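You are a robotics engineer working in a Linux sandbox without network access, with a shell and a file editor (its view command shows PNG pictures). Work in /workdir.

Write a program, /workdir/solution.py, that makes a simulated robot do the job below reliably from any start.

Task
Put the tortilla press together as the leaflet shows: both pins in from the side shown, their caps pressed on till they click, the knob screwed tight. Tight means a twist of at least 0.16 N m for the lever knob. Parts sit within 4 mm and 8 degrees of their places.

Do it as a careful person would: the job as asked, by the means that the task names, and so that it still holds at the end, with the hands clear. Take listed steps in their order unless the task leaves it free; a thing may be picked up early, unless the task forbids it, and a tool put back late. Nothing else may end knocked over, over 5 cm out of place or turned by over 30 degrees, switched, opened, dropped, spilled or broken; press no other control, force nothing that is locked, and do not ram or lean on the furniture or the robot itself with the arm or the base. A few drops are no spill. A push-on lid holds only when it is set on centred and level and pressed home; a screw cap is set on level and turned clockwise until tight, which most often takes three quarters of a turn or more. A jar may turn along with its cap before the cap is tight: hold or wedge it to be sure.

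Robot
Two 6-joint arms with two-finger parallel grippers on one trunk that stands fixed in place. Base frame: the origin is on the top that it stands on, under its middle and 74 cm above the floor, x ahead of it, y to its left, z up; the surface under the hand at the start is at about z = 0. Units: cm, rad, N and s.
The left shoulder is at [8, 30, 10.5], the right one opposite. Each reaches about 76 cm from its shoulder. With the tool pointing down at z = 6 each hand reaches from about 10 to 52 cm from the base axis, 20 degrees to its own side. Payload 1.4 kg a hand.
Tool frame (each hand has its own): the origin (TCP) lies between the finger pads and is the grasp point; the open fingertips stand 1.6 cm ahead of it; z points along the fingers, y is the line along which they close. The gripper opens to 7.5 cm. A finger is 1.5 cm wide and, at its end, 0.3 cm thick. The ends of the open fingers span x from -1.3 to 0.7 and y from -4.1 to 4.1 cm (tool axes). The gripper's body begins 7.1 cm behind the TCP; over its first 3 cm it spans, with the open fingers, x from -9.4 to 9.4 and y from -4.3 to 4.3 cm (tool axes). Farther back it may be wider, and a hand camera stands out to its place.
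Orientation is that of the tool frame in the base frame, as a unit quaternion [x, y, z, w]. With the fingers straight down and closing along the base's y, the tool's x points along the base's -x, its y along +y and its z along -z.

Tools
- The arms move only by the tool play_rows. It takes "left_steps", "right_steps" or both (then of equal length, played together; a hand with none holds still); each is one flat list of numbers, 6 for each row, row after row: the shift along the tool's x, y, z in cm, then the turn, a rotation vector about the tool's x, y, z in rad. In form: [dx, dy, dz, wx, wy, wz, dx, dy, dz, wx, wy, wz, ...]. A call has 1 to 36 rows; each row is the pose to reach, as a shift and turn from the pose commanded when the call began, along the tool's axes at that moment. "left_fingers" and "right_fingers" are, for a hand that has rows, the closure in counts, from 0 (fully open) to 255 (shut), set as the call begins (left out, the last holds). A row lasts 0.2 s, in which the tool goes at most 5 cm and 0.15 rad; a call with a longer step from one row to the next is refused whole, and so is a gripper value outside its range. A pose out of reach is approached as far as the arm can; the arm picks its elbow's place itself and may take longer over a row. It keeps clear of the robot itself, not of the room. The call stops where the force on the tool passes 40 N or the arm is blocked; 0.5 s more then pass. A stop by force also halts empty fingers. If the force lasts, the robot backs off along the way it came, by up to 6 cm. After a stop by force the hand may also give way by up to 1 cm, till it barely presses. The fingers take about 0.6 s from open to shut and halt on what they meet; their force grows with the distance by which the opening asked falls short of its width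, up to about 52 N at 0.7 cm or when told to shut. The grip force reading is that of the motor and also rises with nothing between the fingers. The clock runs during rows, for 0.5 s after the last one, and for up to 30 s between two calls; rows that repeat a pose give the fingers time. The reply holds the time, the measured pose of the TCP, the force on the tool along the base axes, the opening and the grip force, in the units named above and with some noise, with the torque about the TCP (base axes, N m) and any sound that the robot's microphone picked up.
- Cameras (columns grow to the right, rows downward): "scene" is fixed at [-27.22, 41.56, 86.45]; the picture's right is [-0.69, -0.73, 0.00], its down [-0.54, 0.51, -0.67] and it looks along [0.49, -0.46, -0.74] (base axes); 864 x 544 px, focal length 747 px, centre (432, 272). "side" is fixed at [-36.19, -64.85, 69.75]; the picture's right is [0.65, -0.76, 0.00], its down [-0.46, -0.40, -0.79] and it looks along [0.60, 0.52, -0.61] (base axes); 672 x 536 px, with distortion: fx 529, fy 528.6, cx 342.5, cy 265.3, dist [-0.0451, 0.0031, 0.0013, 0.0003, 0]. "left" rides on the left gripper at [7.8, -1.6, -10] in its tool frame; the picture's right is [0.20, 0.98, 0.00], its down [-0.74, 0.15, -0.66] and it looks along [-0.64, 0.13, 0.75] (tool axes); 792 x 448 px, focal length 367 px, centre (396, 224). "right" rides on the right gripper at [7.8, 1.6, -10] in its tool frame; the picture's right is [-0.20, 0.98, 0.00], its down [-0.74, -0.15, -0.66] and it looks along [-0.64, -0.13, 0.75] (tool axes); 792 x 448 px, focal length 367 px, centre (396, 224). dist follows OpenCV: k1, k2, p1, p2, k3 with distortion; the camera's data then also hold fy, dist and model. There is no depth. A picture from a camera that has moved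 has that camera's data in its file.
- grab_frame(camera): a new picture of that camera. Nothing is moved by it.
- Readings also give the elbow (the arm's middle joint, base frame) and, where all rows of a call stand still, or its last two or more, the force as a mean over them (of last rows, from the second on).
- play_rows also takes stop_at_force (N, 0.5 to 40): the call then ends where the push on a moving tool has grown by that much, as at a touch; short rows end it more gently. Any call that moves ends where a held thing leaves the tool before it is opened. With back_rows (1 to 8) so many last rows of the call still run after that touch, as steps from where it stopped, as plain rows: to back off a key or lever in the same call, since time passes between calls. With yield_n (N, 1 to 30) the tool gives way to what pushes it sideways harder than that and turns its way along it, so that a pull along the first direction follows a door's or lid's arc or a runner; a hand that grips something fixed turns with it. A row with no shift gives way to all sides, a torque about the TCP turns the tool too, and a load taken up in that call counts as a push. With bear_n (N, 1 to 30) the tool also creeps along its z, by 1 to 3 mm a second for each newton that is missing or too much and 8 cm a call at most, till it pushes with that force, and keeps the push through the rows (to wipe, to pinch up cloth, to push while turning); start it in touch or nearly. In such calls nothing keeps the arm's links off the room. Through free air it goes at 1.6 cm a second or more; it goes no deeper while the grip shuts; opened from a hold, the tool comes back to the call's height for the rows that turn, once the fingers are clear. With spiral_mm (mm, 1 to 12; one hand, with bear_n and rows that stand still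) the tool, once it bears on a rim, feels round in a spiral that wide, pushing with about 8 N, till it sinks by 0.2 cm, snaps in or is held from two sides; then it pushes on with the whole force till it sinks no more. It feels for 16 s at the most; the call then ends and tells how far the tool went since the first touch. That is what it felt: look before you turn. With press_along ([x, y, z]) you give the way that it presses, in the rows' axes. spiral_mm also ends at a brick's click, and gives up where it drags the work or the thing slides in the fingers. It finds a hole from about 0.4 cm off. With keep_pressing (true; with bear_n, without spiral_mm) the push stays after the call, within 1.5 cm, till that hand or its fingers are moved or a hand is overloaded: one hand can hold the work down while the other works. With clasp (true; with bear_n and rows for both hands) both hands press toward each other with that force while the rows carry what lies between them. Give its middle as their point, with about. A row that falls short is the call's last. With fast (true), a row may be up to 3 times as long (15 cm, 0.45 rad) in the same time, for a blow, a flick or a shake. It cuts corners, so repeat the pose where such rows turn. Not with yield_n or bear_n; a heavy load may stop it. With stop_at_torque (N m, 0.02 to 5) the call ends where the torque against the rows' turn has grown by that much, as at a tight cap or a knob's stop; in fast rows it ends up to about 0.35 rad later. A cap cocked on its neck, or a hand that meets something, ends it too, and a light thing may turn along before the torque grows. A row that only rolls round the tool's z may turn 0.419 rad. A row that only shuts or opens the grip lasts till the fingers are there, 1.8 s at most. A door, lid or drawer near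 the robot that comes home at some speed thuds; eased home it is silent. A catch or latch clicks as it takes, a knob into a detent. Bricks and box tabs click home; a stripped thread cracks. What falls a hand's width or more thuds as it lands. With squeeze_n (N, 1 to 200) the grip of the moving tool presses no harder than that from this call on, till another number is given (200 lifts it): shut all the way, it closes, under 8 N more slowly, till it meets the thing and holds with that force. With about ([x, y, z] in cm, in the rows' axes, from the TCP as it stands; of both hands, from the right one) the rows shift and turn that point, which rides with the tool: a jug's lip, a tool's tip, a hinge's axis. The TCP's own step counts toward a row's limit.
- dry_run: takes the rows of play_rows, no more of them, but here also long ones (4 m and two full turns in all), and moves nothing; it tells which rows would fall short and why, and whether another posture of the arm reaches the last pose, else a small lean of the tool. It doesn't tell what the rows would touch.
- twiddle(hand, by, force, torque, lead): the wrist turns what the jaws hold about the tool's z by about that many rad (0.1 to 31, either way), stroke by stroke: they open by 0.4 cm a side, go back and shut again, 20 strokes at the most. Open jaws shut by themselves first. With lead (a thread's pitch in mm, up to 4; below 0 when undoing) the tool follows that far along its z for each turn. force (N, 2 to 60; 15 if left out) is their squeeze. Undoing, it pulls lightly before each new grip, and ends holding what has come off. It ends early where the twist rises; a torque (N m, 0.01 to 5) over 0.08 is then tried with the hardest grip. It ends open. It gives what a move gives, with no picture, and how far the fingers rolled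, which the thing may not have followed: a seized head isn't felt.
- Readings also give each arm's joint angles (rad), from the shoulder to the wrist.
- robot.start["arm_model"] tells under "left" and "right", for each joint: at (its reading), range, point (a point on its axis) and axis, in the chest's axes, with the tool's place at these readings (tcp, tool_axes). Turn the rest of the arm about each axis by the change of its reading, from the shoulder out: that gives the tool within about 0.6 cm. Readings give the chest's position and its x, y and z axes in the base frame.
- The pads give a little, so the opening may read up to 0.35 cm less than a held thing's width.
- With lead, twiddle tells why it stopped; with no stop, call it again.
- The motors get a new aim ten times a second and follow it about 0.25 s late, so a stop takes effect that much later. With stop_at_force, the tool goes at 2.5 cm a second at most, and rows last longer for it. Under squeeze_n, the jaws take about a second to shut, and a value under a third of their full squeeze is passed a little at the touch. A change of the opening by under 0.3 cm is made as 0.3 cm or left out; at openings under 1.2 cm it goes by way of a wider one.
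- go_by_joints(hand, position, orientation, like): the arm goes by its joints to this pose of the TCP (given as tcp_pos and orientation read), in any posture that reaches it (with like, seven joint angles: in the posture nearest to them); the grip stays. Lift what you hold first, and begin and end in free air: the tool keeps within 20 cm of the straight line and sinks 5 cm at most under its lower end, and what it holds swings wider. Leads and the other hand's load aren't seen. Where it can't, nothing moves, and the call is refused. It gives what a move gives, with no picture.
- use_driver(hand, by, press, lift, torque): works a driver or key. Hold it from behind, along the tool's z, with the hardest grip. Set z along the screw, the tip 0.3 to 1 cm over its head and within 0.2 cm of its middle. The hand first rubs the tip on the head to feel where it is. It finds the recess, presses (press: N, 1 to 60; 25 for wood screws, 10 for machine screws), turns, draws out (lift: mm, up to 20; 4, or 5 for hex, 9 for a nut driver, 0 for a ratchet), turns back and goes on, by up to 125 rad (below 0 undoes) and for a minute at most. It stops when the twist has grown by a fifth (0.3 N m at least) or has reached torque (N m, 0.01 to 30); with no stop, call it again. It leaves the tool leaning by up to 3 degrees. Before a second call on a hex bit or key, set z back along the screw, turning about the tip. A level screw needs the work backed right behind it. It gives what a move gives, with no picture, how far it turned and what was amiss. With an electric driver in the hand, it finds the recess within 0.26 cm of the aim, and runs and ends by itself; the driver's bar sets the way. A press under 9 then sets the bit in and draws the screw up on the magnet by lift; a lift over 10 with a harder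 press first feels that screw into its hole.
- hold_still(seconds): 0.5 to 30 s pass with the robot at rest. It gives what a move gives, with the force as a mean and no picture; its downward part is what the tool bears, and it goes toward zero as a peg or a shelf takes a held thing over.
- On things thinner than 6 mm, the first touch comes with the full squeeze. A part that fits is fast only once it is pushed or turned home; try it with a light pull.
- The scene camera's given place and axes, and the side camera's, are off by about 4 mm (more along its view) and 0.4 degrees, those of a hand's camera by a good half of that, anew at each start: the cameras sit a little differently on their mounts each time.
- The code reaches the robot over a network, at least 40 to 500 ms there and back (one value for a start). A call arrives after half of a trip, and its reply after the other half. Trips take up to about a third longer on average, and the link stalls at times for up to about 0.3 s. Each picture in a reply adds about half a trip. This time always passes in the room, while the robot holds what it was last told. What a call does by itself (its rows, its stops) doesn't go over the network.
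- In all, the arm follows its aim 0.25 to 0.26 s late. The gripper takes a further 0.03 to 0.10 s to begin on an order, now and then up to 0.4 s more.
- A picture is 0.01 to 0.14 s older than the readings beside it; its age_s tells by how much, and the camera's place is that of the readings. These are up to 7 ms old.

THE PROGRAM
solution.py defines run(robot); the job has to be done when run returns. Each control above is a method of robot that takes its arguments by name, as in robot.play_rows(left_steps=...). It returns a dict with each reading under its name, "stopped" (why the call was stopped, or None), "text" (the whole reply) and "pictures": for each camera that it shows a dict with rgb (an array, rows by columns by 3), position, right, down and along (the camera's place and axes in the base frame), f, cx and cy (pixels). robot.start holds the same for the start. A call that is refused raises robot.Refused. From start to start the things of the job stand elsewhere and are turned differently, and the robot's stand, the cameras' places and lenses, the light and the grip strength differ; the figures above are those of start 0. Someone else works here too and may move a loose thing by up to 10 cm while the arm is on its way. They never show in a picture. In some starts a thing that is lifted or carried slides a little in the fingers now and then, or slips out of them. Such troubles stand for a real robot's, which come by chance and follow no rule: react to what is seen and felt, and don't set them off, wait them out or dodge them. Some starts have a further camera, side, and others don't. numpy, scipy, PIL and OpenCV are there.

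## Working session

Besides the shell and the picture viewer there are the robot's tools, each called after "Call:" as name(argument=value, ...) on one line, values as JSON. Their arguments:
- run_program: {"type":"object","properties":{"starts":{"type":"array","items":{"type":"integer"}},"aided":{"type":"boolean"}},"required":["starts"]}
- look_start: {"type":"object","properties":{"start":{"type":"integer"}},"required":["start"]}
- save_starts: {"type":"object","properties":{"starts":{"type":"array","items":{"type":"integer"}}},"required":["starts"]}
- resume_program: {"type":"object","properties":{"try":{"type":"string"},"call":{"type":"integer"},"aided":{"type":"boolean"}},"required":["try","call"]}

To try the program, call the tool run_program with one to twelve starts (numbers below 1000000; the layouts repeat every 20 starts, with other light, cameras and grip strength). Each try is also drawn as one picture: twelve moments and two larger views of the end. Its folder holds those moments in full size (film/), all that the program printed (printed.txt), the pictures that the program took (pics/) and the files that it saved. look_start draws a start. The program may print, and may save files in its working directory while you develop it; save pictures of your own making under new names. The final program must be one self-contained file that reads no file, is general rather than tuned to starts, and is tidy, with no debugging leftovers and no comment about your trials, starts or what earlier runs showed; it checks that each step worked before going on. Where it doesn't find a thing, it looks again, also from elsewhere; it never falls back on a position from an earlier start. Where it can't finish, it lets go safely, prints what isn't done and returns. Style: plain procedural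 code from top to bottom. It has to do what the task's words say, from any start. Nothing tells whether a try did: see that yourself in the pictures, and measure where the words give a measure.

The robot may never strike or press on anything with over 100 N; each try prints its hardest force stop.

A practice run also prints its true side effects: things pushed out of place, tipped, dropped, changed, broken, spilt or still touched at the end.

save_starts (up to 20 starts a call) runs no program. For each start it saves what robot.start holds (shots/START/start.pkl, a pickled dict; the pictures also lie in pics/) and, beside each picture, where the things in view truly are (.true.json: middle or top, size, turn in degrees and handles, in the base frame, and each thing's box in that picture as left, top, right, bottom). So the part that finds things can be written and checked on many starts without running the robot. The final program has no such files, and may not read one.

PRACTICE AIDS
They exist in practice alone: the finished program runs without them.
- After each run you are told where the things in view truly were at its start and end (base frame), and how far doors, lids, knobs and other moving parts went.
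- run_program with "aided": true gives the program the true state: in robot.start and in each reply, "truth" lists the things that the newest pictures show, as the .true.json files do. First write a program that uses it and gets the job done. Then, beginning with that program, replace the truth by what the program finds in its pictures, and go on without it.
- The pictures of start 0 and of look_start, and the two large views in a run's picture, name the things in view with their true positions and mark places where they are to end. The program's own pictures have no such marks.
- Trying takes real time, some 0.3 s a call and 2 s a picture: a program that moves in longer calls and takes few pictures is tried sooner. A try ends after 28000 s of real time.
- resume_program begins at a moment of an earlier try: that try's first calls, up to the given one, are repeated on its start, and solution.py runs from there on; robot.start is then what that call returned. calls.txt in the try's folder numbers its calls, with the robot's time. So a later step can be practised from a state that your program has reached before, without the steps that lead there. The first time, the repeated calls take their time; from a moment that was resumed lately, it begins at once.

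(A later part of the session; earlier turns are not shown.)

```bash
cd /workdir; ls; ls src dev runs; cat build.py; cat src/a_geometry.py
```

```text
build.py
dev
pics
runs
shots
solution.py
src
start0
tmp
dev:
__pycache__
calib.py
calib2.py
hand.py
kin0.py
m_base.py
m_fing.py
m_parts.py
main.py
mod0.py
reach.py
sheet.py
t_find.py
vis0.py

runs:
002_start0
003_start3
003_start5

src:
a_geometry.py
b_state.py
c_vision.py
"""python3 build.py [final] : joins src/*.py into dev/main.py; 'final' writes the clean solution.py, else the dev wrapper"""
import glob, sys, re, ast
src = ''.join(open(f).read() for f in sorted(glob.glob('/workdir/src/*.py'))).rstrip()+'\n'
open('/workdir/dev/main.py','w').write(src + '\n\ndef trace(*a):\n    pass\n')
if 'final' in sys.argv:
    lines = src.split('\n'); drop = set()
    for n in ast.walk(ast.parse(src)):
        if isinstance(n, ast.Expr) and isinstance(n.value, ast.Call) and getattr(n.value.func, 'id', '') == 'trace': drop |= set(range(n.lineno-1, n.end_lineno))
    out = '\n'.join(l for i, l in enumerate(lines) if i not in drop); ast.parse(out)
    open('/workdir/solution.py','w').write(out)
elif 'dev' in sys.argv:
    open('/workdir/solution.py','w').write("import sys; sys.path.insert(0, '/workdir/dev')\nimport wrapper\ndef run(robot): wrapper.run(robot, %s)\n" % ', '.join(sys.argv[2:]))
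"""Put the tortilla press together in the leaflet's order: plate, pin, cap, lever, pin, cap, knob.

Every part has a solid model whose edges are fitted to the hand cameras' pictures. One Kalman filter
turns these fits into the parts' places and the errors of the arms' readings. While one hand fits a
part, the other one watches. Lengths are in cm, angles in degrees unless they are joint angles.
"""
import itertools

import cv2
import numpy as np
from numpy.linalg import inv, norm
from scipy.spatial import ConvexHull
from scipy.spatial.transform import Rotation

HANDS = ('left', 'right')
OTHER = {'left': 'right', 'right': 'left'}
SIDE = {'left': 1, 'right': -1}
S = {}  # what is known: the robot, its last reply, the arms, the trays, the things and the filter


# ---------------------------------------------------------------- poses

def unit(v):
    v = np.asarray(v, float)
    return v / np.maximum(norm(v, axis=-1, keepdims=True), 1e-12)


def rotm(w):
    return cv2.Rodrigues(np.array(w, float))[0]


def rotv(R):
    return Rotation.from_matrix(R).as_rotvec()


def frame(p=(0, 0, 0), R=np.eye(3)):
    T = np.eye(4)
    T[:3, :3], T[:3, 3] = R, p
    return T


def shift(x=0., y=0., z=0.):
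    return frame((x, y, z))


def turn(x=0., y=0., z=0.):
    return frame(R=rotm(np.radians([x, y, z])))


def apply(T, p):
    return np.asarray(p, float) @ T[:3, :3].T + T[:3, 3]


def diff(A, B):
    """Shift and rotation vector that lead from pose A to pose B, in the outer axes."""
    return np.concatenate([B[:3, 3] - A[:3, 3], rotv(B[:3, :3] @ A[:3, :3].T)])


def moved(T, d):
    return frame(T[:3, 3] + d[:3], rotm(d[3:]) @ T[:3, :3])


def wrap(angle):
    return (angle + 180) % 360 - 180


def heading(T):
    return np.degrees(np.arctan2(T[1, 0], T[0, 0]))


def level(T):
    return frame(T[:3, 3]) @ turn(z=heading(T))


def angle_between(a, b):
    return np.degrees(np.arccos(np.clip(unit(a) @ unit(b), -1, 1)))


def spread(axes, shifts, turns):
    """Covariance of a pose that is uncertain along and about the given axes."""
    A = np.zeros((6, 6))
    A[:3, :3], A[3:, 3:] = axes * shifts, axes * np.radians(turns)
    return A @ A.T


# ---------------------------------------------------------------- solid models
# An edge row holds a point, the edge's direction, the two faces' normals and a weight.

EDGE_STEP = 0.2


def hull(corners, weight=1.):
    corners = np.array(corners, float)
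    shell = ConvexHull(corners)
    sharp, rows = {}, []
    for face, (triangle, neighbours) in enumerate(zip(shell.simplices, shell.neighbors)):
        for k in range(3):
            n1, n2 = shell.equations[face, :3], shell.equations[neighbours[k], :3]
            if n1 @ n2 < 0.95:
                sharp[tuple(sorted(np.delete(triangle, k)))] = n1, n2
    for (i, j), (n1, n2) in sorted(sharp.items()):
        d = corners[j] - corners[i]
        n = int(norm(d) / EDGE_STEP + 0.5)
        rows += [[*(corners[i] + d * (k + 0.5) / n), *d / norm(d), *n1, *n2, weight] for k in range(n)]
    return dict(planes=np.unique(shell.equations.round(6), axis=0), edges=np.array(rows), sides=[])


def box(xs, ys, zs, weight=1.):
    return hull(list(itertools.product(xs, ys, zs)), weight)


def spokes(axis, n):
    u = unit(np.cross(axis, [0.3, 0.5, 0.81]))
    t = np.linspace(0, 2 * np.pi, n, endpoint=False)[:, None]
    return u * np.cos(t) + np.cross(axis, u) * np.sin(t)


def circle(centre, axis, r, weight):
    d = spokes(axis, max(20, int(2 * np.pi * r / EDGE_STEP)))
    return np.c_[centre + r * d, np.cross(axis, d), d, np.tile(axis, (len(d), 1)), np.full(len(d), weight)]


def rod(p, q, r, r_end=None, rims=(1, 1), weight=1.):
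    """A cylinder or cone from p to q; rims are the weights of its two end circles."""
    p, q, r_end = np.array(p, float), np.array(q, float), r_end or r
    axis, n = unit(q - p), 48 if r > 3 else 16
    d = spokes(axis, n)
    normals = unit(d + axis * (r - r_end) / norm(q - p))
    planes = np.r_[np.c_[normals, -((p + r * np.cos(np.pi / n) * d) * normals).sum(1)],
                   [np.r_[-axis, axis @ p], np.r_[axis, -axis @ q]]]
    edges = np.r_[circle(p, -axis, r, rims[0]), circle(q, axis, r_end, rims[1])]
    return dict(planes=planes, edges=edges[edges[:, 12] > 0], sides=[(p, q, r, r_end, weight)])


def bore(centre, axis, r=0.33, weight=2.):
    return dict(planes=None, edges=circle(np.array(centre, float), np.array(axis, float), r, weight), sides=[])


def model(*solids):
    """Join convex solids, leaving out the edges that are buried or lie flush in a face."""
    full = [s for s in solids if s['planes'] is not None]
    planes = np.concatenate([s['planes'] for s in full])
    first = np.cumsum([0] + [len(s['planes']) for s in full[:-1]])
    edges = [s['edges'] for s in solids if s['planes'] is None]
    for k, solid in enumerate(full):
        e = solid['edges']
        filled = np.zeros(len(e), int)
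        for a, b in ((1, -1), (-1, 1), (1, 1)):
            probes = e[:, :3] + 0.05 * (a * e[:, 6:9] + b * e[:, 9:12])
            depth = np.maximum.reduceat(probes @ planes[:, :3].T + planes[:, 3], first, 1)
            filled += (np.delete(depth, k, 1) < 0).any(1)
        edges.append(e[filled % 2 == 0])
    return dict(planes=planes.astype(np.float32), first=first, sides=[x for s in solids for x in s['sides']],
                edges=np.concatenate(edges)[:, [0, 1, 2, 3, 4, 5, 12]])


# Each part's x runs along it and its z is up. On the base, x leads from the low hinge to the tall one;
# the leaflet has the pins go in along +y.
LOW, TALL = (-10.21, 3.36), (10.455, 6.55)  # x and z of the hinge bores
LUG_IN, LUG_OUT = 1.65, 2.65                # the lugs' faces, from the middle
HEAD, PIN_TIP, CAP_HALF = 0.71, 7.39, 0.93  # from the middle of a pin's head and of a cap
STUD, BOSS_TOP, STUD_TOP = -22.15, 0.84, 1.98
TRAY_HALF, TRAY_FLOOR = np.array([17.5, 14.]), 0.4


def base_model():
    solids = [rod((0, 0, 1.52), (0, 0, 2.29), 8.25, rims=(0.4, 0.6)),
              box((-11.8, -6), (-LUG_OUT, LUG_OUT), (1.27, 2.09)), box((6, 12), (-LUG_OUT, LUG_OUT), (1.27, 2.09)),
              box((9.345, 11.565), (-LUG_IN, LUG_IN), (2.09, 5.6)),
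              box((-11.69, -11.24), (-LUG_IN, LUG_IN), (2.09, 3.51)),
              box((11.41, 11.87), (-LUG_IN, LUG_IN), (2.09, 6.7))]
    for (x, z), s in itertools.product((LOW, TALL), (1, -1)):
        solids += [rod((x, s * LUG_IN, z), (x, s * LUG_OUT, z), 1.25, rims=(1.5, 1.5)),
                   box((x - 1.11, x + 1.11), (s * LUG_IN, s * LUG_OUT), (2.09, z)),
                   bore((x, s * LUG_OUT, z), (0, 1, 0)), bore((x, s * LUG_IN, z), (0, 1, 0))]
    return model(*solids)


def plate_model():
    rib = [(x, y, z) for y in (-0.58, 0.58) for x, z in ((-7.1, 0.58), (7.1, 0.58), (-6.2, 3.3), (6.2, 3.3))]
    return model(rod((0, 0, 0), (0, 0, 0.58), 8.25, rims=(0.2, 0.8)), hull(rib, 0.7),
                 box((-10.2, -7), (-1.57, 1.57), (0.55, 1.22)),
                 rod((-10.2, -1.57, 1.05), (-10.2, 1.57, 1.05), 1., rims=(2, 2), weight=2),
                 *[bore((-10.2, y, 1.05), (0, 1, 0)) for y in (-1.57, 1.57)])


def lever_model():
    return model(box((STUD, 0), (-0.7, 0.7), (-0.79, 0.79), 0.6),
                 rod((0, -1.56, 0), (0, 1.56, 0), 0.95, rims=(2, 2), weight=2),
                 rod((STUD, 0, -0.92), (STUD, 0, BOSS_TOP), 1.39, rims=(1.5, 1.5), weight=2),
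                 rod((STUD, 0, BOSS_TOP), (STUD, 0, STUD_TOP), 0.3, rims=(0.5, 0.5)),
                 *[bore((0, y, 0), (0, 1, 0)) for y in (-1.56, 1.56)])


def pin_model():
    return model(rod((-HEAD, 0, 0), (HEAD, 0, 0), 0.85), rod((HEAD, 0, 0), (PIN_TIP - 0.1, 0, 0), 0.29, rims=(0.3, 0.5)))


def cap_model():
    return model(rod((-CAP_HALF, 0, 0), (CAP_HALF, 0, 0), 0.85), bore((CAP_HALF, 0, 0), (1, 0, 0), 0.29, 0.5))


def knob_model():
    return model(rod((0, 0, 0), (0, 0, 1.25), 1.3, rims=(1, 0)), rod((0, 0, 1.25), (0, 0, 1.73), 1.3, 1.8, rims=(0, 0)),
                 rod((0, 0, 1.73), (0, 0, 3.15), 1.8, rims=(0, 0)), bore((0, 0, 1.73), (0, 0, 1), 1.8, 0.5),
                 rod((0, 0, 3.15), (0, 0, 3.35), 1.8, 1.72, rims=(0, 0)), bore((0, 0, 3.35), (0, 0, 1), 1.72, 0.5),
                 rod((0, 0, 3.35), (0, 0, 3.8), 1.72, 0.6, rims=(0, 0)))


def finger_pieces(gap):
    """Corners of the convex pieces of both fingers, in the tool's axes."""
    layers = [(1.6, -0.5, 0.6, 0, 0.3), (-1.22, -2.6, 0.78, 0, 0.64), (-5.5, -6.2, 0.82, 0.25, 2.36)]
    return [[(x, s * (gap / 2 + 0.04 + y), z) for z, x0, x1, y0, y1 in layers[k:k + 2] for x in (x0, x1) for y in (y0, y1)]
            for s in (1, -1) for k in (0, 1)]


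MODELS = dict(base=base_model(), plate=plate_model(), lever=lever_model(), pin=pin_model(), cap=cap_model(),
              knob=knob_model())
OPEN_FINGERS = model(*[hull(piece) for piece in finger_pieces(7.5)])
THINGS = ('base', 'plate', 'lever', 'pin 1', 'pin 2', 'cap 1', 'cap 2', 'knob')
REST_HEIGHT = dict(base=0, plate=0, lever=0.95, pin=0.87, cap=0.85, knob=0)  # of the origin over what it lies on
MIDDLE = dict(base=(0, 0, 2.3), plate=(0, 0, 0.6), lever=(-11, 0, 0), pin=(3, 0, 0), cap=(0, 0, 0), knob=(0, 0, 2))


def kind(name):
    return name.split()[0]


def hidden(shape, eye, points):
    """Which points the shape hides from the eye, both given in the shape's axes."""
    N = shape['planes']
    start = N[:, :3] @ eye.astype(np.float32) + N[:, 3] + np.float32(0.02)
    slope = (points - eye).astype(np.float32) @ N[:, :3].T
    entering = slope < -1e-7
    t = -start / np.where(np.abs(slope) <= 1e-7, np.float32(1e-7), slope)
    enter = np.maximum.reduceat(np.where(entering, t, 0), shape['first'], 1)
    leave = np.minimum.reduceat(np.where(entering, 1, t), shape['first'], 1)
    return (np.maximum(enter, 0) < np.minimum(leave, 1)).any(1)


def distance_to(shape, points):
    """A lower bound on the distance of points from the shape."""
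    return np.maximum.reduceat(points @ shape['planes'][:, :3].T + shape['planes'][:, 3], shape['first'], 1).min(1)


def outline(shape, eye):
    """The shape's edges and the contours of its round sides: rows of point, direction and weight."""
    rows = [shape['edges']]
    for p, q, r, r_end, weight in shape['sides']:
        length = norm(q - p)
        axis = (q - p) / length
        along = (eye - p) @ axis
        out = eye - p - along * axis
        c = (r + (r_end - r) * along / length) / norm(out)
        if abs(c) < 1:
            n = max(1, int(length / EDGE_STEP + 0.5))
            out = out / norm(out)
            across = np.sqrt(1 - c * c) * np.cross(axis, out)
            for d in (c * out + across, c * out - across):
                a, b = p + r * d, q + r_end * d
                side = np.empty((n, 7))
                side[:, :3] = a + (b - a) * (np.arange(n)[:, None] + 0.5) / n
                side[:, 3:6], side[:, 6] = (b - a) / norm(b - a), weight
                rows.append(side)
    return np.concatenate(rows)
```

```bash
cd /workdir; cat src/b_state.py
```

```text
# ---------------------------------------------------------------- the arms

JOINTS = [0, 1, 3, 4, 5, 6]  # the third of the seven listed joints is fixed


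def tool_reading(reply, hand):
    return frame(reply[hand + '_tcp_pos'], Rotation.from_quat(reply[hand + '_orientation']).as_matrix())


def camera_reading(pic):
    return frame(pic['position'], Rotation.from_matrix(np.c_[pic['right'], pic['down'], pic['along']]).as_matrix())


def chain(hand, q):
    """The tool's pose, and each joint's axis and a point on it, at the joint angles q."""
    arm, R, t, axes, points = S[hand], np.eye(3), np.zeros(3), [], []
    for axis, point, angle in zip(arm['axis'], arm['point'], q - arm['at']):
        axes.append(R @ axis)
        points.append(R @ point + t)
        R = R @ rotm(axis * angle)
        t = points[-1] - R @ point
    return frame(t, R) @ arm['tool'], np.array(axes), np.array(points)


def solve_arm(hand, T, q=None):
    """Joint angles for a tool pose, and their least distance from a limit (negative: out of reach)."""
    arm = S[hand]
    if q is None:
        wrist = apply(T, (-4.4, 0, -16.5)) - arm['point'][0]
        q = np.array([np.arctan2(wrist[1], wrist[0]) * arm['axis'][0][2], 0.2, 1.7, 1.1, 1.57, 0.])
        F, axes, _ = chain(hand, q)
        q[5] = diff(F, T)[3:] @ axes[5]
    q = np.array(q, float)
    for _ in range(20):
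        F, axes, points = chain(hand, q)
        error = diff(F, T)
        if np.abs(error).max() < 1e-4:
            q[5] = (q[5] + np.pi) % (2 * np.pi) - np.pi
            return q, min((q - arm['range'][:, 0]).min(), (arm['range'][:, 1] - q).min(), q[2] - 0.75)
        J = np.hstack([np.cross(axes, F[:3, 3] - points), axes])
        step = np.linalg.solve(J @ J.T + 1e-6 * np.eye(6), J @ error)
        q += step / max(1, np.abs(step).max() / 0.4)
    return q, -1.


def gap(hand):
    return S['reply'][hand + '_finger_gap']


# ---------------------------------------------------------------- the filter
# Per arm: fixed joint offsets, sag of three joints, the camera's mount, and play that changes as the
# joints move. Per thing: a correction to its pose on its parent (the table, a hand or another thing).

ARM_SIGMA = np.r_[np.radians([1.2, 1.5, 1.5, 2.5, 2.5, 3]), [6e-4] * 3, [0.17] * 3, np.radians([0.2] * 3),
                  np.radians([0.15, 0.2, 0.2, 0.3, 0.3, 0.3])]
ARM_SLOT = {'left': 0, 'right': 21}
OFFSETS, SAG, MOUNT, PLAY = np.arange(6), np.arange(6, 9), np.arange(9, 15), np.arange(15, 21)
SLOT = {name: 42 + 6 * k + np.arange(6) for k, name in enumerate(THINGS)}


def begin(robot):
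    start = robot.start
    S.clear()
    S.update(robot=robot, reply=start, things={}, trays={}, x=np.zeros(42 + 6 * len(THINGS)),
             P=np.diag(np.r_[ARM_SIGMA, ARM_SIGMA, np.zeros(6 * len(THINGS))] ** 2))
    chest = frame(start['chest position'], Rotation.from_matrix(np.array(start['chest axes']).T).as_matrix())
    for hand in HANDS:
        arm, tool = start['arm_model'][hand], tool_reading(start, hand)
        pic = start['pictures'].get(hand) or robot.grab_frame(camera=hand)['pictures'][hand]
        S[hand] = dict(at=np.array(arm['at'])[JOINTS], range=np.array(arm['range'])[JOINTS],
                       point=apply(chest, arm['point'])[JOINTS], axis=unit(arm['axis'])[JOINTS] @ chest[:3, :3].T,
                       tool=chest @ frame(arm['tcp'], Rotation.from_matrix(np.array(arm['tool_axes']).T).as_matrix()),
                       camera=inv(tool) @ camera_reading(pic), command=tool, q=np.array(arm['at'])[JOINTS],
                       slack=np.zeros(6), opening=7.5)


def joint_errors(hand, q, x):
    """True minus read joint angles."""
    k = ARM_SLOT[hand]
    T, axes, points = chain(hand, q)
    reach = T[:3, 3] - points[1:4]
    errors = x[k + OFFSETS] + x[k + PLAY]
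    errors[1:4] += x[k + SAG] * (axes[1:4, 1] * reach[:, 0] - axes[1:4, 0] * reach[:, 1] - [30, 25, 0])
    return errors


def tool_pose(hand, x=None):
    """Where the tool truly is."""
    q = S[hand]['q']
    return chain(hand, q + joint_errors(hand, q, S['x'] if x is None else x))[0]


def mount(hand, x=None):
    return moved(S[hand]['camera'], (S['x'] if x is None else x)[ARM_SLOT[hand] + MOUNT])


def joints_for(hand, T, near=None):
    """The joint readings at which the tool truly is at T, and their distance from the limits."""
    q, margin = solve_arm(hand, T, near)
    if margin <= -1:
        return q, margin
    q = q - joint_errors(hand, q - joint_errors(hand, q, S['x']), S['x'])
    limits = S[hand]['range']
    return q, min((q - limits[:, 0]).min(), (limits[:, 1] - q).min(), q[2] - 0.75)


def note_joints(hand, reading):
    """Take in a new reading; the play that was learnt fades as the arm moves."""
    arm = S[hand]
    q = solve_arm(hand, reading, np.array(S['reply'][hand + '_joint angles'])[JOINTS])[0]
    change = np.abs(q - arm['q'])
    keep, k = np.exp(-(change + 0.3 * change.max()) / 0.5), ARM_SLOT[hand] + PLAY
    S['x'][k] *= keep
    S['P'][k, :] *= keep[:, None]
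    S['P'][:, k] *= keep
    S['P'][k, k] += (1 - keep ** 2) * ARM_SIGMA[PLAY] ** 2
    arm['q'] = q


def parent(name):
    return S['things'][name][0] if name in S['things'] else None


def place(name, x=None):
    """The pose of a thing, a hand or the table."""
    x = S['x'] if x is None else x
    if name == 'table':
        return np.eye(4)
    if name in HANDS:
        return tool_pose(name, x)
    on, pose = S['things'][name]
    return place(on, x) @ moved(pose, x[SLOT[name]])


def relative(name, to):
    return inv(place(to)) @ place(name)


def believe(name, on, pose, shifts, turns):
    """Start afresh on a thing: its pose on its parent, uncertain along and about its own axes."""
    k = SLOT[name]
    S['things'][name] = on, pose
    S['x'][k], S['P'][k, :], S['P'][:, k] = 0, 0, 0
    doubt(name, shifts, turns)


def doubt(name, shifts, turns):
    S['P'][np.ix_(SLOT[name], SLOT[name])] += spread(relative(name, parent(name))[:3, :3], shifts, turns)


def predict(pose_of, slots):
    """A pose that depends on the filter's state, its derivative and its covariance."""
    T, J = pose_of(S['x']), np.zeros((6, len(S['x'])))
    for k in slots:
        x = S['x'].copy()
        x[k] += 1e-6
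        J[:, k] = diff(T, pose_of(x)) / 1e-6
    return T, J, J @ S['P'] @ J.T + spread(np.eye(3), 0.012, 0.08)


def correct(pose_of, J, cov, fitted, fitted_cov):
    """Update the filter with a pose that was fitted under the prior cov."""
    K = S['P'] @ J.T @ inv(cov)
    before = pose_of(S['x'])
    step = K @ diff(before, fitted)
    S['x'] += step
    S['x'] += K @ diff(pose_of(S['x']), moved(before, J @ step))
    P = S['P'] - K @ (cov - fitted_cov) @ K.T
    S['P'] = (P + P.T) / 2


def slots_of(name):
    if name == 'table':
        return []
    if name in HANDS:
        return list(ARM_SLOT[name] + np.arange(21))
    return list(SLOT[name]) + slots_of(parent(name))


def held_by(hand):
    return next((name for name in S['things'] if parent(name) == hand), None)


def floor_at(p):
    inside = any((np.abs(apply(inv(T), [p[0], p[1], 0])[:2]) < TRAY_HALF).all() for T in S['trays'].values())
    return TRAY_FLOOR if inside else 0.


def body_balls(hand, q, opening):
    """Balls (x, y, z, radius) that cover the fingers (the first six), the hand and the arm."""
    T, axes, points = chain(hand, q)
    y = opening / 2
    balls = [(x, s * (y + out), z, r) for x, out, z, r in ((0, 0.15, 1, 0.65), (-0.6, 0.3, -0.6, 1.3), (-1.4, 0.7, -3, 2),
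                                                          (-1, 1.2, -5.6, 2), (-4.4, 1.2, -5.8, 2), (-7.6, 1.2, -6.8, 2))
             for s in (1, -1)]
    balls = np.array(balls + [(-4.4, 0, -9.5, 4.8), (-4.4, 0, -13.5, 4.2), (-4.4, 0, -17.5, 3.5),
                              (8.7, -1.8 * SIDE[hand], -11.2, 2), (4, -SIDE[hand], -12.5, 1.5)])
    balls[:, :3] = apply(T, balls[:, :3])
    motor = points[4] + 1.5 * unit(points[4] - apply(T, (-4.4, 0, -16.5)))
    links = [(*(a + (b - a) * t), 4.3) for a, b in (points[1:3], points[2:4]) for t in np.linspace(0.15, 1, 7)]
    return np.vstack([balls, (*motor, 3.8), *links, (*points[2], 6), (*points[1], 5), (*points[0][:2], 3, 4.5)])
```

```bash
cd /workdir; cat src/c_vision.py
```

```text
# ---------------------------------------------------------------- fitting models to pictures

def project(pic, points):
    return points[..., :2] / np.maximum(points[..., 2:], 0.1) * pic['f'] + [pic['cx'] - 0.5, pic['cy'] - 0.5]


def add_gradients(pic):
    logs = np.log(cv2.GaussianBlur(pic['rgb'].astype(np.float32), (0, 0), 0.8) + 20)
    pic['colour'] = np.dstack([logs.mean(2), 1.2 * (logs[..., 0] - logs[..., 2]), 1.2 * (logs[..., 0] - logs[..., 1])])
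    pic['gx'], pic['gy'] = cv2.Scharr(pic['colour'], -1, 1, 0) / 32, cv2.Scharr(pic['colour'], -1, 0, 1) / 32
    pic['grain'] = 0.012 + 2 * float(np.median(norm(pic['gx'][::3, ::3], axis=2)))
    return pic


def mask_robot(pic):
    """Mark the pixels that show the robot itself."""
    mask, view = np.zeros(pic['rgb'].shape[:2], np.uint8), inv(pic['pose'])
    for hand in HANDS:
        own = hand == pic['camera']
        opening = max(gap(hand), GRIP[kind(held_by(hand))]['width'] - 0.1 if held_by(hand) else 0)
        rack = list(itertools.product((-5, 0.9), (-opening / 2 - 2.5, max(opening / 2 + 2.5, 3.8)), (-5.7, -8)))
        for piece in finger_pieces(opening) + [rack]:
            corners = apply(view @ tool_pose(hand), piece)
            if corners[:, 2].min() > 1:
                rim = cv2.convexHull(project(pic, corners).round().astype(np.int32))
                cv2.fillConvexPoly(mask, rim, 1)
                cv2.polylines(mask, [rim], True, 1, 5 if own else 9)
        if not own:
            q = S[hand]['q']
            for *centre, r in body_balls(hand, q + joint_errors(hand, q, S['x']), opening)[6:]:
                c = apply(view, centre)
                if c[2] > 1.5 * r:
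                    cv2.circle(mask, project(pic, c).round().astype(int).tolist(), int(r * pic['f'] / c[2]), 1, -1)
    pic['mask'] = mask
    pic.pop('maps', None)


def prepare(camera, raw):
    pic = dict(camera=camera, rgb=np.asarray(raw['rgb']), f=raw['f'], cx=raw['cx'], cy=raw['cy'], pose=camera_reading(raw))
    if raw.get('dist') is not None:
        lenses = [np.array([[raw['f'], 0, raw['cx'] - 0.5], [0, fy, raw['cy'] - 0.5], [0, 0, 1]])
                  for fy in (raw.get('fy', raw['f']), raw['f'])]
        pic['rgb'] = cv2.undistort(pic['rgb'], lenses[0], np.array(raw['dist'], float), None, lenses[1])
    if camera in HANDS:
        note_joints(camera, pic['pose'] @ inv(S[camera]['camera']))
        pic['pose'] = tool_pose(camera) @ mount(camera)
    mask_robot(pic)
    return add_gradients(pic)


def snap(camera):
    return prepare(camera, S['robot'].grab_frame(camera=camera)['pictures'][camera])


def edge_strength(gx, gy, nx, ny, grain):
    """How much the colours change across a direction rather than along it, from 0 to 1, and the raw change."""
    across, along = gx * nx + gy * ny, gy * nx - gx * ny
    across, along = [np.sqrt(np.einsum('...k,...k', g, g)) for g in (across, along)]
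    return np.maximum(across - along, 0) / (across + grain), across


PAD = 100


def edge_maps(pic):
    """Blurred edge strength for eight directions, at half size and padded."""
    if 'maps' not in pic:
        layers = []
        for a in np.arange(8, dtype=np.float32) * np.float32(np.pi / 8):
            s = edge_strength(pic['gx'], pic['gy'], np.cos(a), np.sin(a), pic['grain'])[0]
            s[pic['mask'] > 0] = 0
            s = cv2.GaussianBlur(cv2.dilate(s, np.ones((3, 3))), (0, 0), 1.5)[::2, ::2]
            s = s - 0.5 * cv2.blur(s, (15, 15))
            s[pic['mask'][::2, ::2] > 0] = 0.12
            layers.append(s)
        pic['maps'] = np.pad(np.array(layers), ((0, 0), (PAD, PAD), (PAD, PAD)), constant_values=0.12)
    return pic['maps']


def slide_template(maps, uv, normals, weights, reach):
    """The mean edge strength under a template for every shift of up to reach map cells."""
    layers = np.round(np.arctan2(normals[:, 1], normals[:, 0]) * 8 / np.pi).astype(int) % 8
    n = 2 * reach + 1
    corners = np.clip(np.round(uv / 2).astype(int) + PAD - reach, 0, [maps.shape[2] - n, maps.shape[1] - n])
    total = np.zeros((n, n), np.float32)
    for layer, (i, j), w in zip(layers.tolist(), corners.tolist(), (weights / weights.sum()).tolist()):
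        total += w * maps[layer, j:j + n, i:i + n]
    return total


def edges_in_view(pic, shape, T, others=()):
    """The edge rows of a shape at pose T (camera axes) that nothing hides."""
    eye = inv(T)[:3, 3]
    edges = outline(shape, eye)
    points = apply(T, edges[:, :3])
    uv = project(pic, points).round().astype(int)
    height, width = pic['mask'].shape
    ok = (points[:, 2] > 1) & (uv > 3).all(1) & (uv < [width - 4, height - 4]).all(1)
    ok[ok] = pic['mask'][uv[ok, 1], uv[ok, 0]] == 0
    ok[ok] = ~hidden(shape, eye, edges[ok, :3])
    for other, back in others:
        ok[ok] = ~hidden(other, back[:3, 3], apply(back, points[ok]))
    return edges[ok]


def draw_edges(pic, edges, T):
    """Edge points in camera axes and in the picture, with their normals there and their weights."""
    points = apply(T, edges[:, :3])
    uv = project(pic, points)
    along = project(pic, points + 0.01 * edges[:, 3:6] @ T[:3, :3].T) - uv
    weights = edges[:, 6] * np.clip(norm(along, axis=1) * 100 * points[:, 2] / pic['f'], 1e-3, 1)
    return points, uv, unit(along[:, ::-1] * [-1, 1]), weights


def pixel_rates(pic, points, normals, centre):
    """How far edge points move along their normals for a shift of their shape and a turn about centre."""
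    g = np.column_stack([normals, -(normals * points[:, :2]).sum(1) / points[:, 2]]) * pic['f'] / points[:, 2:]
    return np.hstack([g, np.cross(points - centre, g)])


def edge_peaks(pic, uv, normals, reach):
    """Offsets and strengths of the picture's edges along each point's normal."""
    d = np.arange(-reach, reach + 0.1, 0.5)
    nx, ny = normals[:, :1].astype(np.float32), normals[:, 1:].astype(np.float32)
    x, y = (uv[:, :1] + nx * d).astype(np.float32), (uv[:, 1:] + ny * d).astype(np.float32)
    gx, gy = [sum(cv2.remap(pic[g], x + k * ny, y - k * nx, cv2.INTER_CUBIC) for k in (-1.5, 0, 1.5)) / 3 for g in ('gx', 'gy')]
    strength, raw = edge_strength(gx, gy, nx[..., None], ny[..., None], pic['grain'])
    strength *= cv2.remap(pic['mask'], x, y, cv2.INTER_NEAREST) == 0
    a, b, c = raw[:, :-2], raw[:, 1:-1], raw[:, 2:]
    peak = (b > a) & (b >= c)
    return d[1:-1] + peak * 0.25 * (a - c) / np.minimum(a - 2 * b + c, -1e-9), strength[:, 1:-1] * peak


def refine(pic, shape, T, prior, info, others, widths):
    """Pull a pose onto the picture's edges. Gives the pose, how well it matches, and its information."""
    score, H = 0., info
    for width in widths:
        edges = edges_in_view(pic, shape, T, others)
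        if len(edges) < 12:
            return T, 0., info
        _, uv, normals, weights = draw_edges(pic, edges, T)
        offsets, strengths = edge_peaks(pic, uv, normals, int(2.5 * width + 1))
        rows = np.arange(len(uv))
        for _ in range(5):
            points = apply(T, edges[:, :3])
            misses = offsets - ((project(pic, points) - uv) * normals).sum(1)[:, None]
            votes = strengths * np.exp(-0.5 * (misses / width) ** 2)
            best = votes.argmax(1)
            A, w = pixel_rates(pic, points, normals, T[:3, 3]), weights * votes[rows, best] / width ** 2
            H = A.T @ (A * w[:, None]) + info
            T = moved(T, np.linalg.solve(H, A.T @ (w * misses[rows, best]) + info @ diff(T, prior)))
            score = (weights * votes[rows, best]).sum() / (weights.sum() + 3)
    return T, score, H


def locate(pic, shape, prior, cov, others=(), tries=40):
    """The best fit of a shape near a prior pose: rough guesses are slid over the picture, the best refined."""
    rng, info = np.random.default_rng(0), inv(cov)
    edges = edges_in_view(pic, shape, prior, others)
    if len(edges) < 12:
        return prior, 0., info
    edges = edges[rng.permutation(len(edges))[:160]]
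    points, uv, normals, weights = draw_edges(pic, edges, prior)
    middle = np.average(points, 0, weights)
    G = pixel_rates(pic, np.array([middle, middle]), np.eye(2), prior[:3, 3])
    pixel_cov = G @ cov @ G.T
    K = cov @ G.T @ inv(pixel_cov)
    A = pixel_rates(pic, points, normals, prior[:3, 3])
    guesses = [(np.inf, prior)]
    if np.sqrt(((A @ cov) * A).sum(1).max()) > 2.5:
        reach = int(min(PAD - 1, 2 + 1.5 * np.sqrt(pixel_cov.diagonal().max())))
        shifts = 2 * np.dstack(np.meshgrid(*[np.arange(-reach, reach + 1)] * 2))
        cost = 0.003 * ((shifts @ inv(pixel_cov)) * shifts).sum(2)
        for k, d in enumerate(rng.standard_normal((tries, 6)) @ np.linalg.cholesky(cov).T):
            d = (d - K @ G @ d) * (k > 0)
            _, uv, normals, weights = draw_edges(pic, edges, moved(prior, d))
            scores = slide_template(edge_maps(pic), uv, normals, weights, reach) - cost
            best = np.unravel_index(scores.argmax(), scores.shape)
            goal = np.average(uv, 0, weights) + shifts[best]
            for _ in range(3):
                d = d + K @ (goal - np.average(project(pic, apply(moved(prior, d), edges[:, :3])), 0, weights))
            guesses.append((scores[best], moved(prior, d)))
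        guesses.sort(key=lambda guess: -guess[0])

    def merit(fit):
        return fit[1] - 0.003 * diff(prior, fit[0]) @ info @ diff(prior, fit[0])

    best = max((refine(pic, shape, T, prior, info, others, (3.5, 2.2, 1.5)) for _, T in guesses[:6]), key=merit)
    return refine(pic, shape, best[0], prior, info, others, (1.5, 1.5))


def in_the_way(pic, name=None):
    """The known things but one, each with the camera's pose in its axes."""
    return [(MODELS[kind(other)], inv(place(other)) @ pic['pose']) for other in S['things'] if other != name]


GOOD_FIT = dict(base=0.42, plate=0.42, lever=0.42, pin=0.36, cap=0.4, knob=0.36)


def observe(pic, name):
    """Fit a thing in a hand's picture near where it is believed to be, and learn from it if it is there."""
    hand = pic['camera']

    def pose_of(x):
        return inv(tool_pose(hand, x) @ mount(hand, x)) @ place(name, x)

    prior, J, cov = predict(pose_of, set(slots_of(hand) + slots_of(name)))
    loose = np.degrees(np.sqrt(np.trace(cov[3:, 3:]))) > 3
    T, score, H = locate(pic, MODELS[kind(name)], prior, cov, in_the_way(pic, name), 100 if loose else 25)
    surprise = diff(prior, T) @ inv(cov) @ diff(prior, T)
    seen = score > GOOD_FIT[kind(name)] and surprise < 45 and right_colour(pic, kind(name), T)
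    if seen:
        correct(pose_of, J, cov, T, inv(H))
        pic['pose'] = tool_pose(hand) @ mount(hand)
    trace('observe', pic, name, prior, T, score, surprise, seen)
    return score if seen else 0.


def observe_fingers(pic):
    """Learn how the camera sits on its mount from the wide open fingers."""
    hand = pic['camera']

    def pose_of(x):
        return inv(mount(hand, x))

    bare = dict(pic, mask=np.zeros_like(pic['mask']))
    bare.pop('maps', None)
    bare['mask'][int(pic['cy'] + 0.38 * pic['f']):] = 1
    prior, J, cov = predict(pose_of, ARM_SLOT[hand] + MOUNT)
    cov = cov + spread(prior[:3, :3], (0.03, 0.01, 0.06), 0.15)
    T, score, H = locate(bare, OPEN_FINGERS, prior, cov, tries=20)
    if score > 0.4:
        correct(pose_of, J, cov, T, inv(H))
        pic['pose'] = tool_pose(hand) @ mount(hand)
        mask_robot(pic)
    trace('fingers', hand, score, S['x'][ARM_SLOT[hand] + MOUNT])


# ---------------------------------------------------------------- finding things

def colours_at(pic, T, points):
    """Brightness, red over blue and red over green (logarithms) at those of a thing's points that are in view."""
    uv = project(pic, apply(T, points)).round().astype(int)
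    uv = uv[(uv >= 0).all(1) & (uv < pic['mask'].shape[::-1]).all(1)]
    uv = uv[pic['mask'][uv[:, 1], uv[:, 0]] == 0]
    return pic['colour'][uv[:, 1], uv[:, 0]]


def is_red(colours):
    return (colours[..., 2] > 0.6) & (colours[..., 2] > 0.72 * colours[..., 1])


def right_colour(pic, what, T):
    """Caps are red and the knob is brown; the metal parts mirror whatever is near them."""
    if what not in ('cap', 'knob'):
        return True
    cloud = np.array(list(itertools.product((-0.5, 0, 0.5), repeat=3)))
    colours = colours_at(pic, T, cloud * (1 if what == 'cap' else 2) + MIDDLE[what])
    if not len(colours):
        return False
    return np.mean(is_red(colours) if what == 'cap' else (colours[:, 1] > 0.4) & ~is_red(colours)) > 0.55


def top_view(pic, corner, size, z, scale):
    """The picture laid onto the level z: its columns run along x and its rows along y, scale to the cm."""
    x, y = np.meshgrid(*[corner[k] + np.arange(int(size[k] * scale)) / scale for k in (0, 1)])
    points = apply(inv(pic['pose']), np.dstack([x, y, np.full_like(x, z)]))
    uv = project(pic, points).astype(np.float32)
    blur = np.clip(0.4 * pic['f'] / np.median(norm(points, axis=2)) / scale, 0.3, 3)
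    rgb = cv2.remap(cv2.GaussianBlur(pic['rgb'], (0, 0), blur), uv, None, cv2.INTER_LINEAR, borderMode=cv2.BORDER_REPLICATE)
    mask = cv2.remap(pic['mask'], uv, None, cv2.INTER_NEAREST, borderValue=1)
    mask[points[..., 2] < 1] = 1
    return add_gradients(dict(rgb=rgb, mask=mask))


def find_trays(pics):
    """The two dark blue trays: rectangles that are blue inside and have wood round them."""
    corner, size, scale, evidence = np.array([0., -75.]), (70, 150), 2, 0
    for pic in pics:
        top = top_view(pic, corner, size, 1.2, scale)
        warmth = top['colour'][..., 1]
        evidence = evidence + (top['mask'] == 0) * (np.clip(-warmth / 0.2, 0, 1) - np.clip((warmth - 0.45) / 0.2, 0, 1))
    x, y = np.meshgrid(*[np.arange(-25 * scale, 25 * scale + 1) / scale] * 2)
    headings, scores = np.arange(-21, 21.1, 1.5), []
    for a in headings:
        out = (np.abs(apply(turn(z=-a), np.dstack([x, y, 0 * x]))[..., :2]) - TRAY_HALF).max(2)
        kernel = np.select([out < -2, out < 0, out < 2], [0.2, 1, -0.7], 0)
        scores.append(cv2.filter2D(evidence.astype(np.float32), -1, kernel / np.abs(kernel).sum() / len(pics)))
    scores, found = np.array(scores), []
    for _ in HANDS:
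        k, j, i = np.unravel_index(scores.argmax(), scores.shape)
        if scores[k, j, i] < 0.15:
            return False
        found.append(shift(*(corner + np.array([i, j]) / scale)) @ turn(z=headings[k]))
        scores[:, max(0, j - 40 * scale):j + 40 * scale] = -1
    S['trays'] = dict(zip(HANDS, sorted(found, key=lambda T: -T[1, 3])))
    return True


SEARCH = dict(base=(5, 6), plate=(5, 6), lever=(5, 4), pin=(12, 6), cap=(16, 15), knob=(10, 360))  # scale, heading step


def lying(what, x, y, a):
    """The pose of a thing that lies with its middle over x, y."""
    return shift(x, y, floor_at((x, y)) * (what != 'base') + REST_HEIGHT[what]) @ turn(z=a) @ shift(-MIDDLE[what][0])


def sweep(pic, what, centre, half):
    """Rough places of a lying thing within half of centre: its outline is slid over a top view at every heading."""
    (scale, step), shape, eye = SEARCH[what], MODELS[what], pic['pose'][:3, 3]
    cells = np.ceil(np.array(half) / (0.25 * eye[2] + 2)).astype(int)
    cell = np.array(half) / cells
    rim = norm(shape['edges'][:, :3] - MIDDLE[what], axis=1).max() + 1.5
    corner, z = np.array(centre[:2]) - half - rim, apply(lying(what, *centre[:2], 0), MIDDLE[what])[2]
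    top = top_view(pic, corner, 2 * (np.array(half) + rim), z, scale)
    maps, reach, found = edge_maps(top), int(cell.max() * scale / 2) + 1, []
    for index in np.ndindex(*cells):
        middle = corner + rim + (2 * np.array(index) + 1) * cell
        (i0, j0), (i1, j1) = ((middle + np.outer((-1, 1), cell) - corner) * scale).astype(int)
        if top['mask'][j0:j1 + 1, i0:i1 + 1].all():
            continue
        for a in range(0, 360, step):
            T = lying(what, *middle, a)
            local_eye = apply(inv(T), eye)
            edges = outline(shape, local_eye)
            edges = edges[::len(edges) // 300 + 1]
            edges = edges[~hidden(shape, local_eye, edges[:, :3])]
            rays = apply(T, np.array([edges[:, :3], edges[:, :3] + 0.01 * edges[:, 3:6]])) - eye
            uv, ahead = (eye[:2] + rays[..., :2] * (z - eye[2]) / rays[..., 2:] - corner) * scale
            weights = edges[:, 6] * np.clip(norm(ahead - uv, axis=1) * 100 / scale, 1e-3, 1)
            scores = slide_template(maps, uv, (ahead - uv)[:, ::-1] * [-1, 1], weights, reach)
            for _ in range(2):
                j, i = np.unravel_index(scores.argmax(), scores.shape)
                found.append((scores[j, i], *(middle + (np.array([i, j]) - reach) * 2 / scale), a))
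                cv2.circle(scores, (int(i), int(j)), scale, -1, -1)
    distinct = []
    for _, x, y, a in sorted(found, reverse=True):
        if len(distinct) < 8 and all(np.hypot(x - u, y - v) > 1.5 or abs(wrap(a - b)) > 25 for u, v, b in distinct):
            distinct.append((x, y, a))
    return distinct


def red_spots(pic, centre, half):
    """The middles of red patches of a cap's size."""
    corner, scale = np.array(centre[:2]) - half, 6
    top = top_view(pic, corner, 2 * np.array(half), 1.2, scale)
    red = (is_red(top['colour']) & (top['mask'] == 0)).astype(np.uint8)
    _, _, stats, middles = cv2.connectedComponentsWithStats(cv2.morphologyEx(red, cv2.MORPH_CLOSE, np.ones((3, 3))))
    return [corner + m / scale for m, area in zip(middles[1:], stats[1:, cv2.CC_STAT_AREA] / scale ** 2) if 1 < area < 9]


def search(pic, what, centre, half):
    """Fits (score, pose) of a lying thing within half of centre, the best first."""
    if what == 'cap':
        rough = [guess for spot in red_spots(pic, centre, half)[:6] for guess in sweep(pic, what, spot, (0.6, 0.6))[:4]]
    else:
        rough = sweep(pic, what, centre, half)
    view, shape, fits = inv(pic['pose']), MODELS[what], []
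    height, tilt = (0.7, 3) if pic['camera'] in HANDS else (0.2, 0.5)
    for x, y, a in rough:
        prior = view @ lying(what, x, y, a)
        info = inv(spread(prior[:3, :3], (1, 1, height), (tilt, tilt, 8)))
        T, score, _ = refine(pic, shape, prior, prior, info, (), (5, 3.5, 2.2, 1.5) if pic['camera'] in HANDS else (2.2, 1.5, 1))
        every = outline(shape, inv(T)[:3, 3])
        share = len(edges_in_view(pic, shape, T)) / max(1, (~hidden(shape, inv(T)[:3, 3], every[:, :3])).sum())
        if right_colour(pic, what, T):
            ray = pic['pose'][:3, :3] @ apply(T, MIDDLE[what])
            z = apply(lying(what, x, y, a), MIDDLE[what])[2]
            x, y, _ = pic['pose'][:3, 3] + ray * (z - pic['pose'][2, 3]) / ray[2]
            fits.append((score * min(1, 0.4 + share), lying(what, x, y, heading(pic['pose'] @ T))))
    return sorted(fits, key=lambda fit: -fit[0])
```

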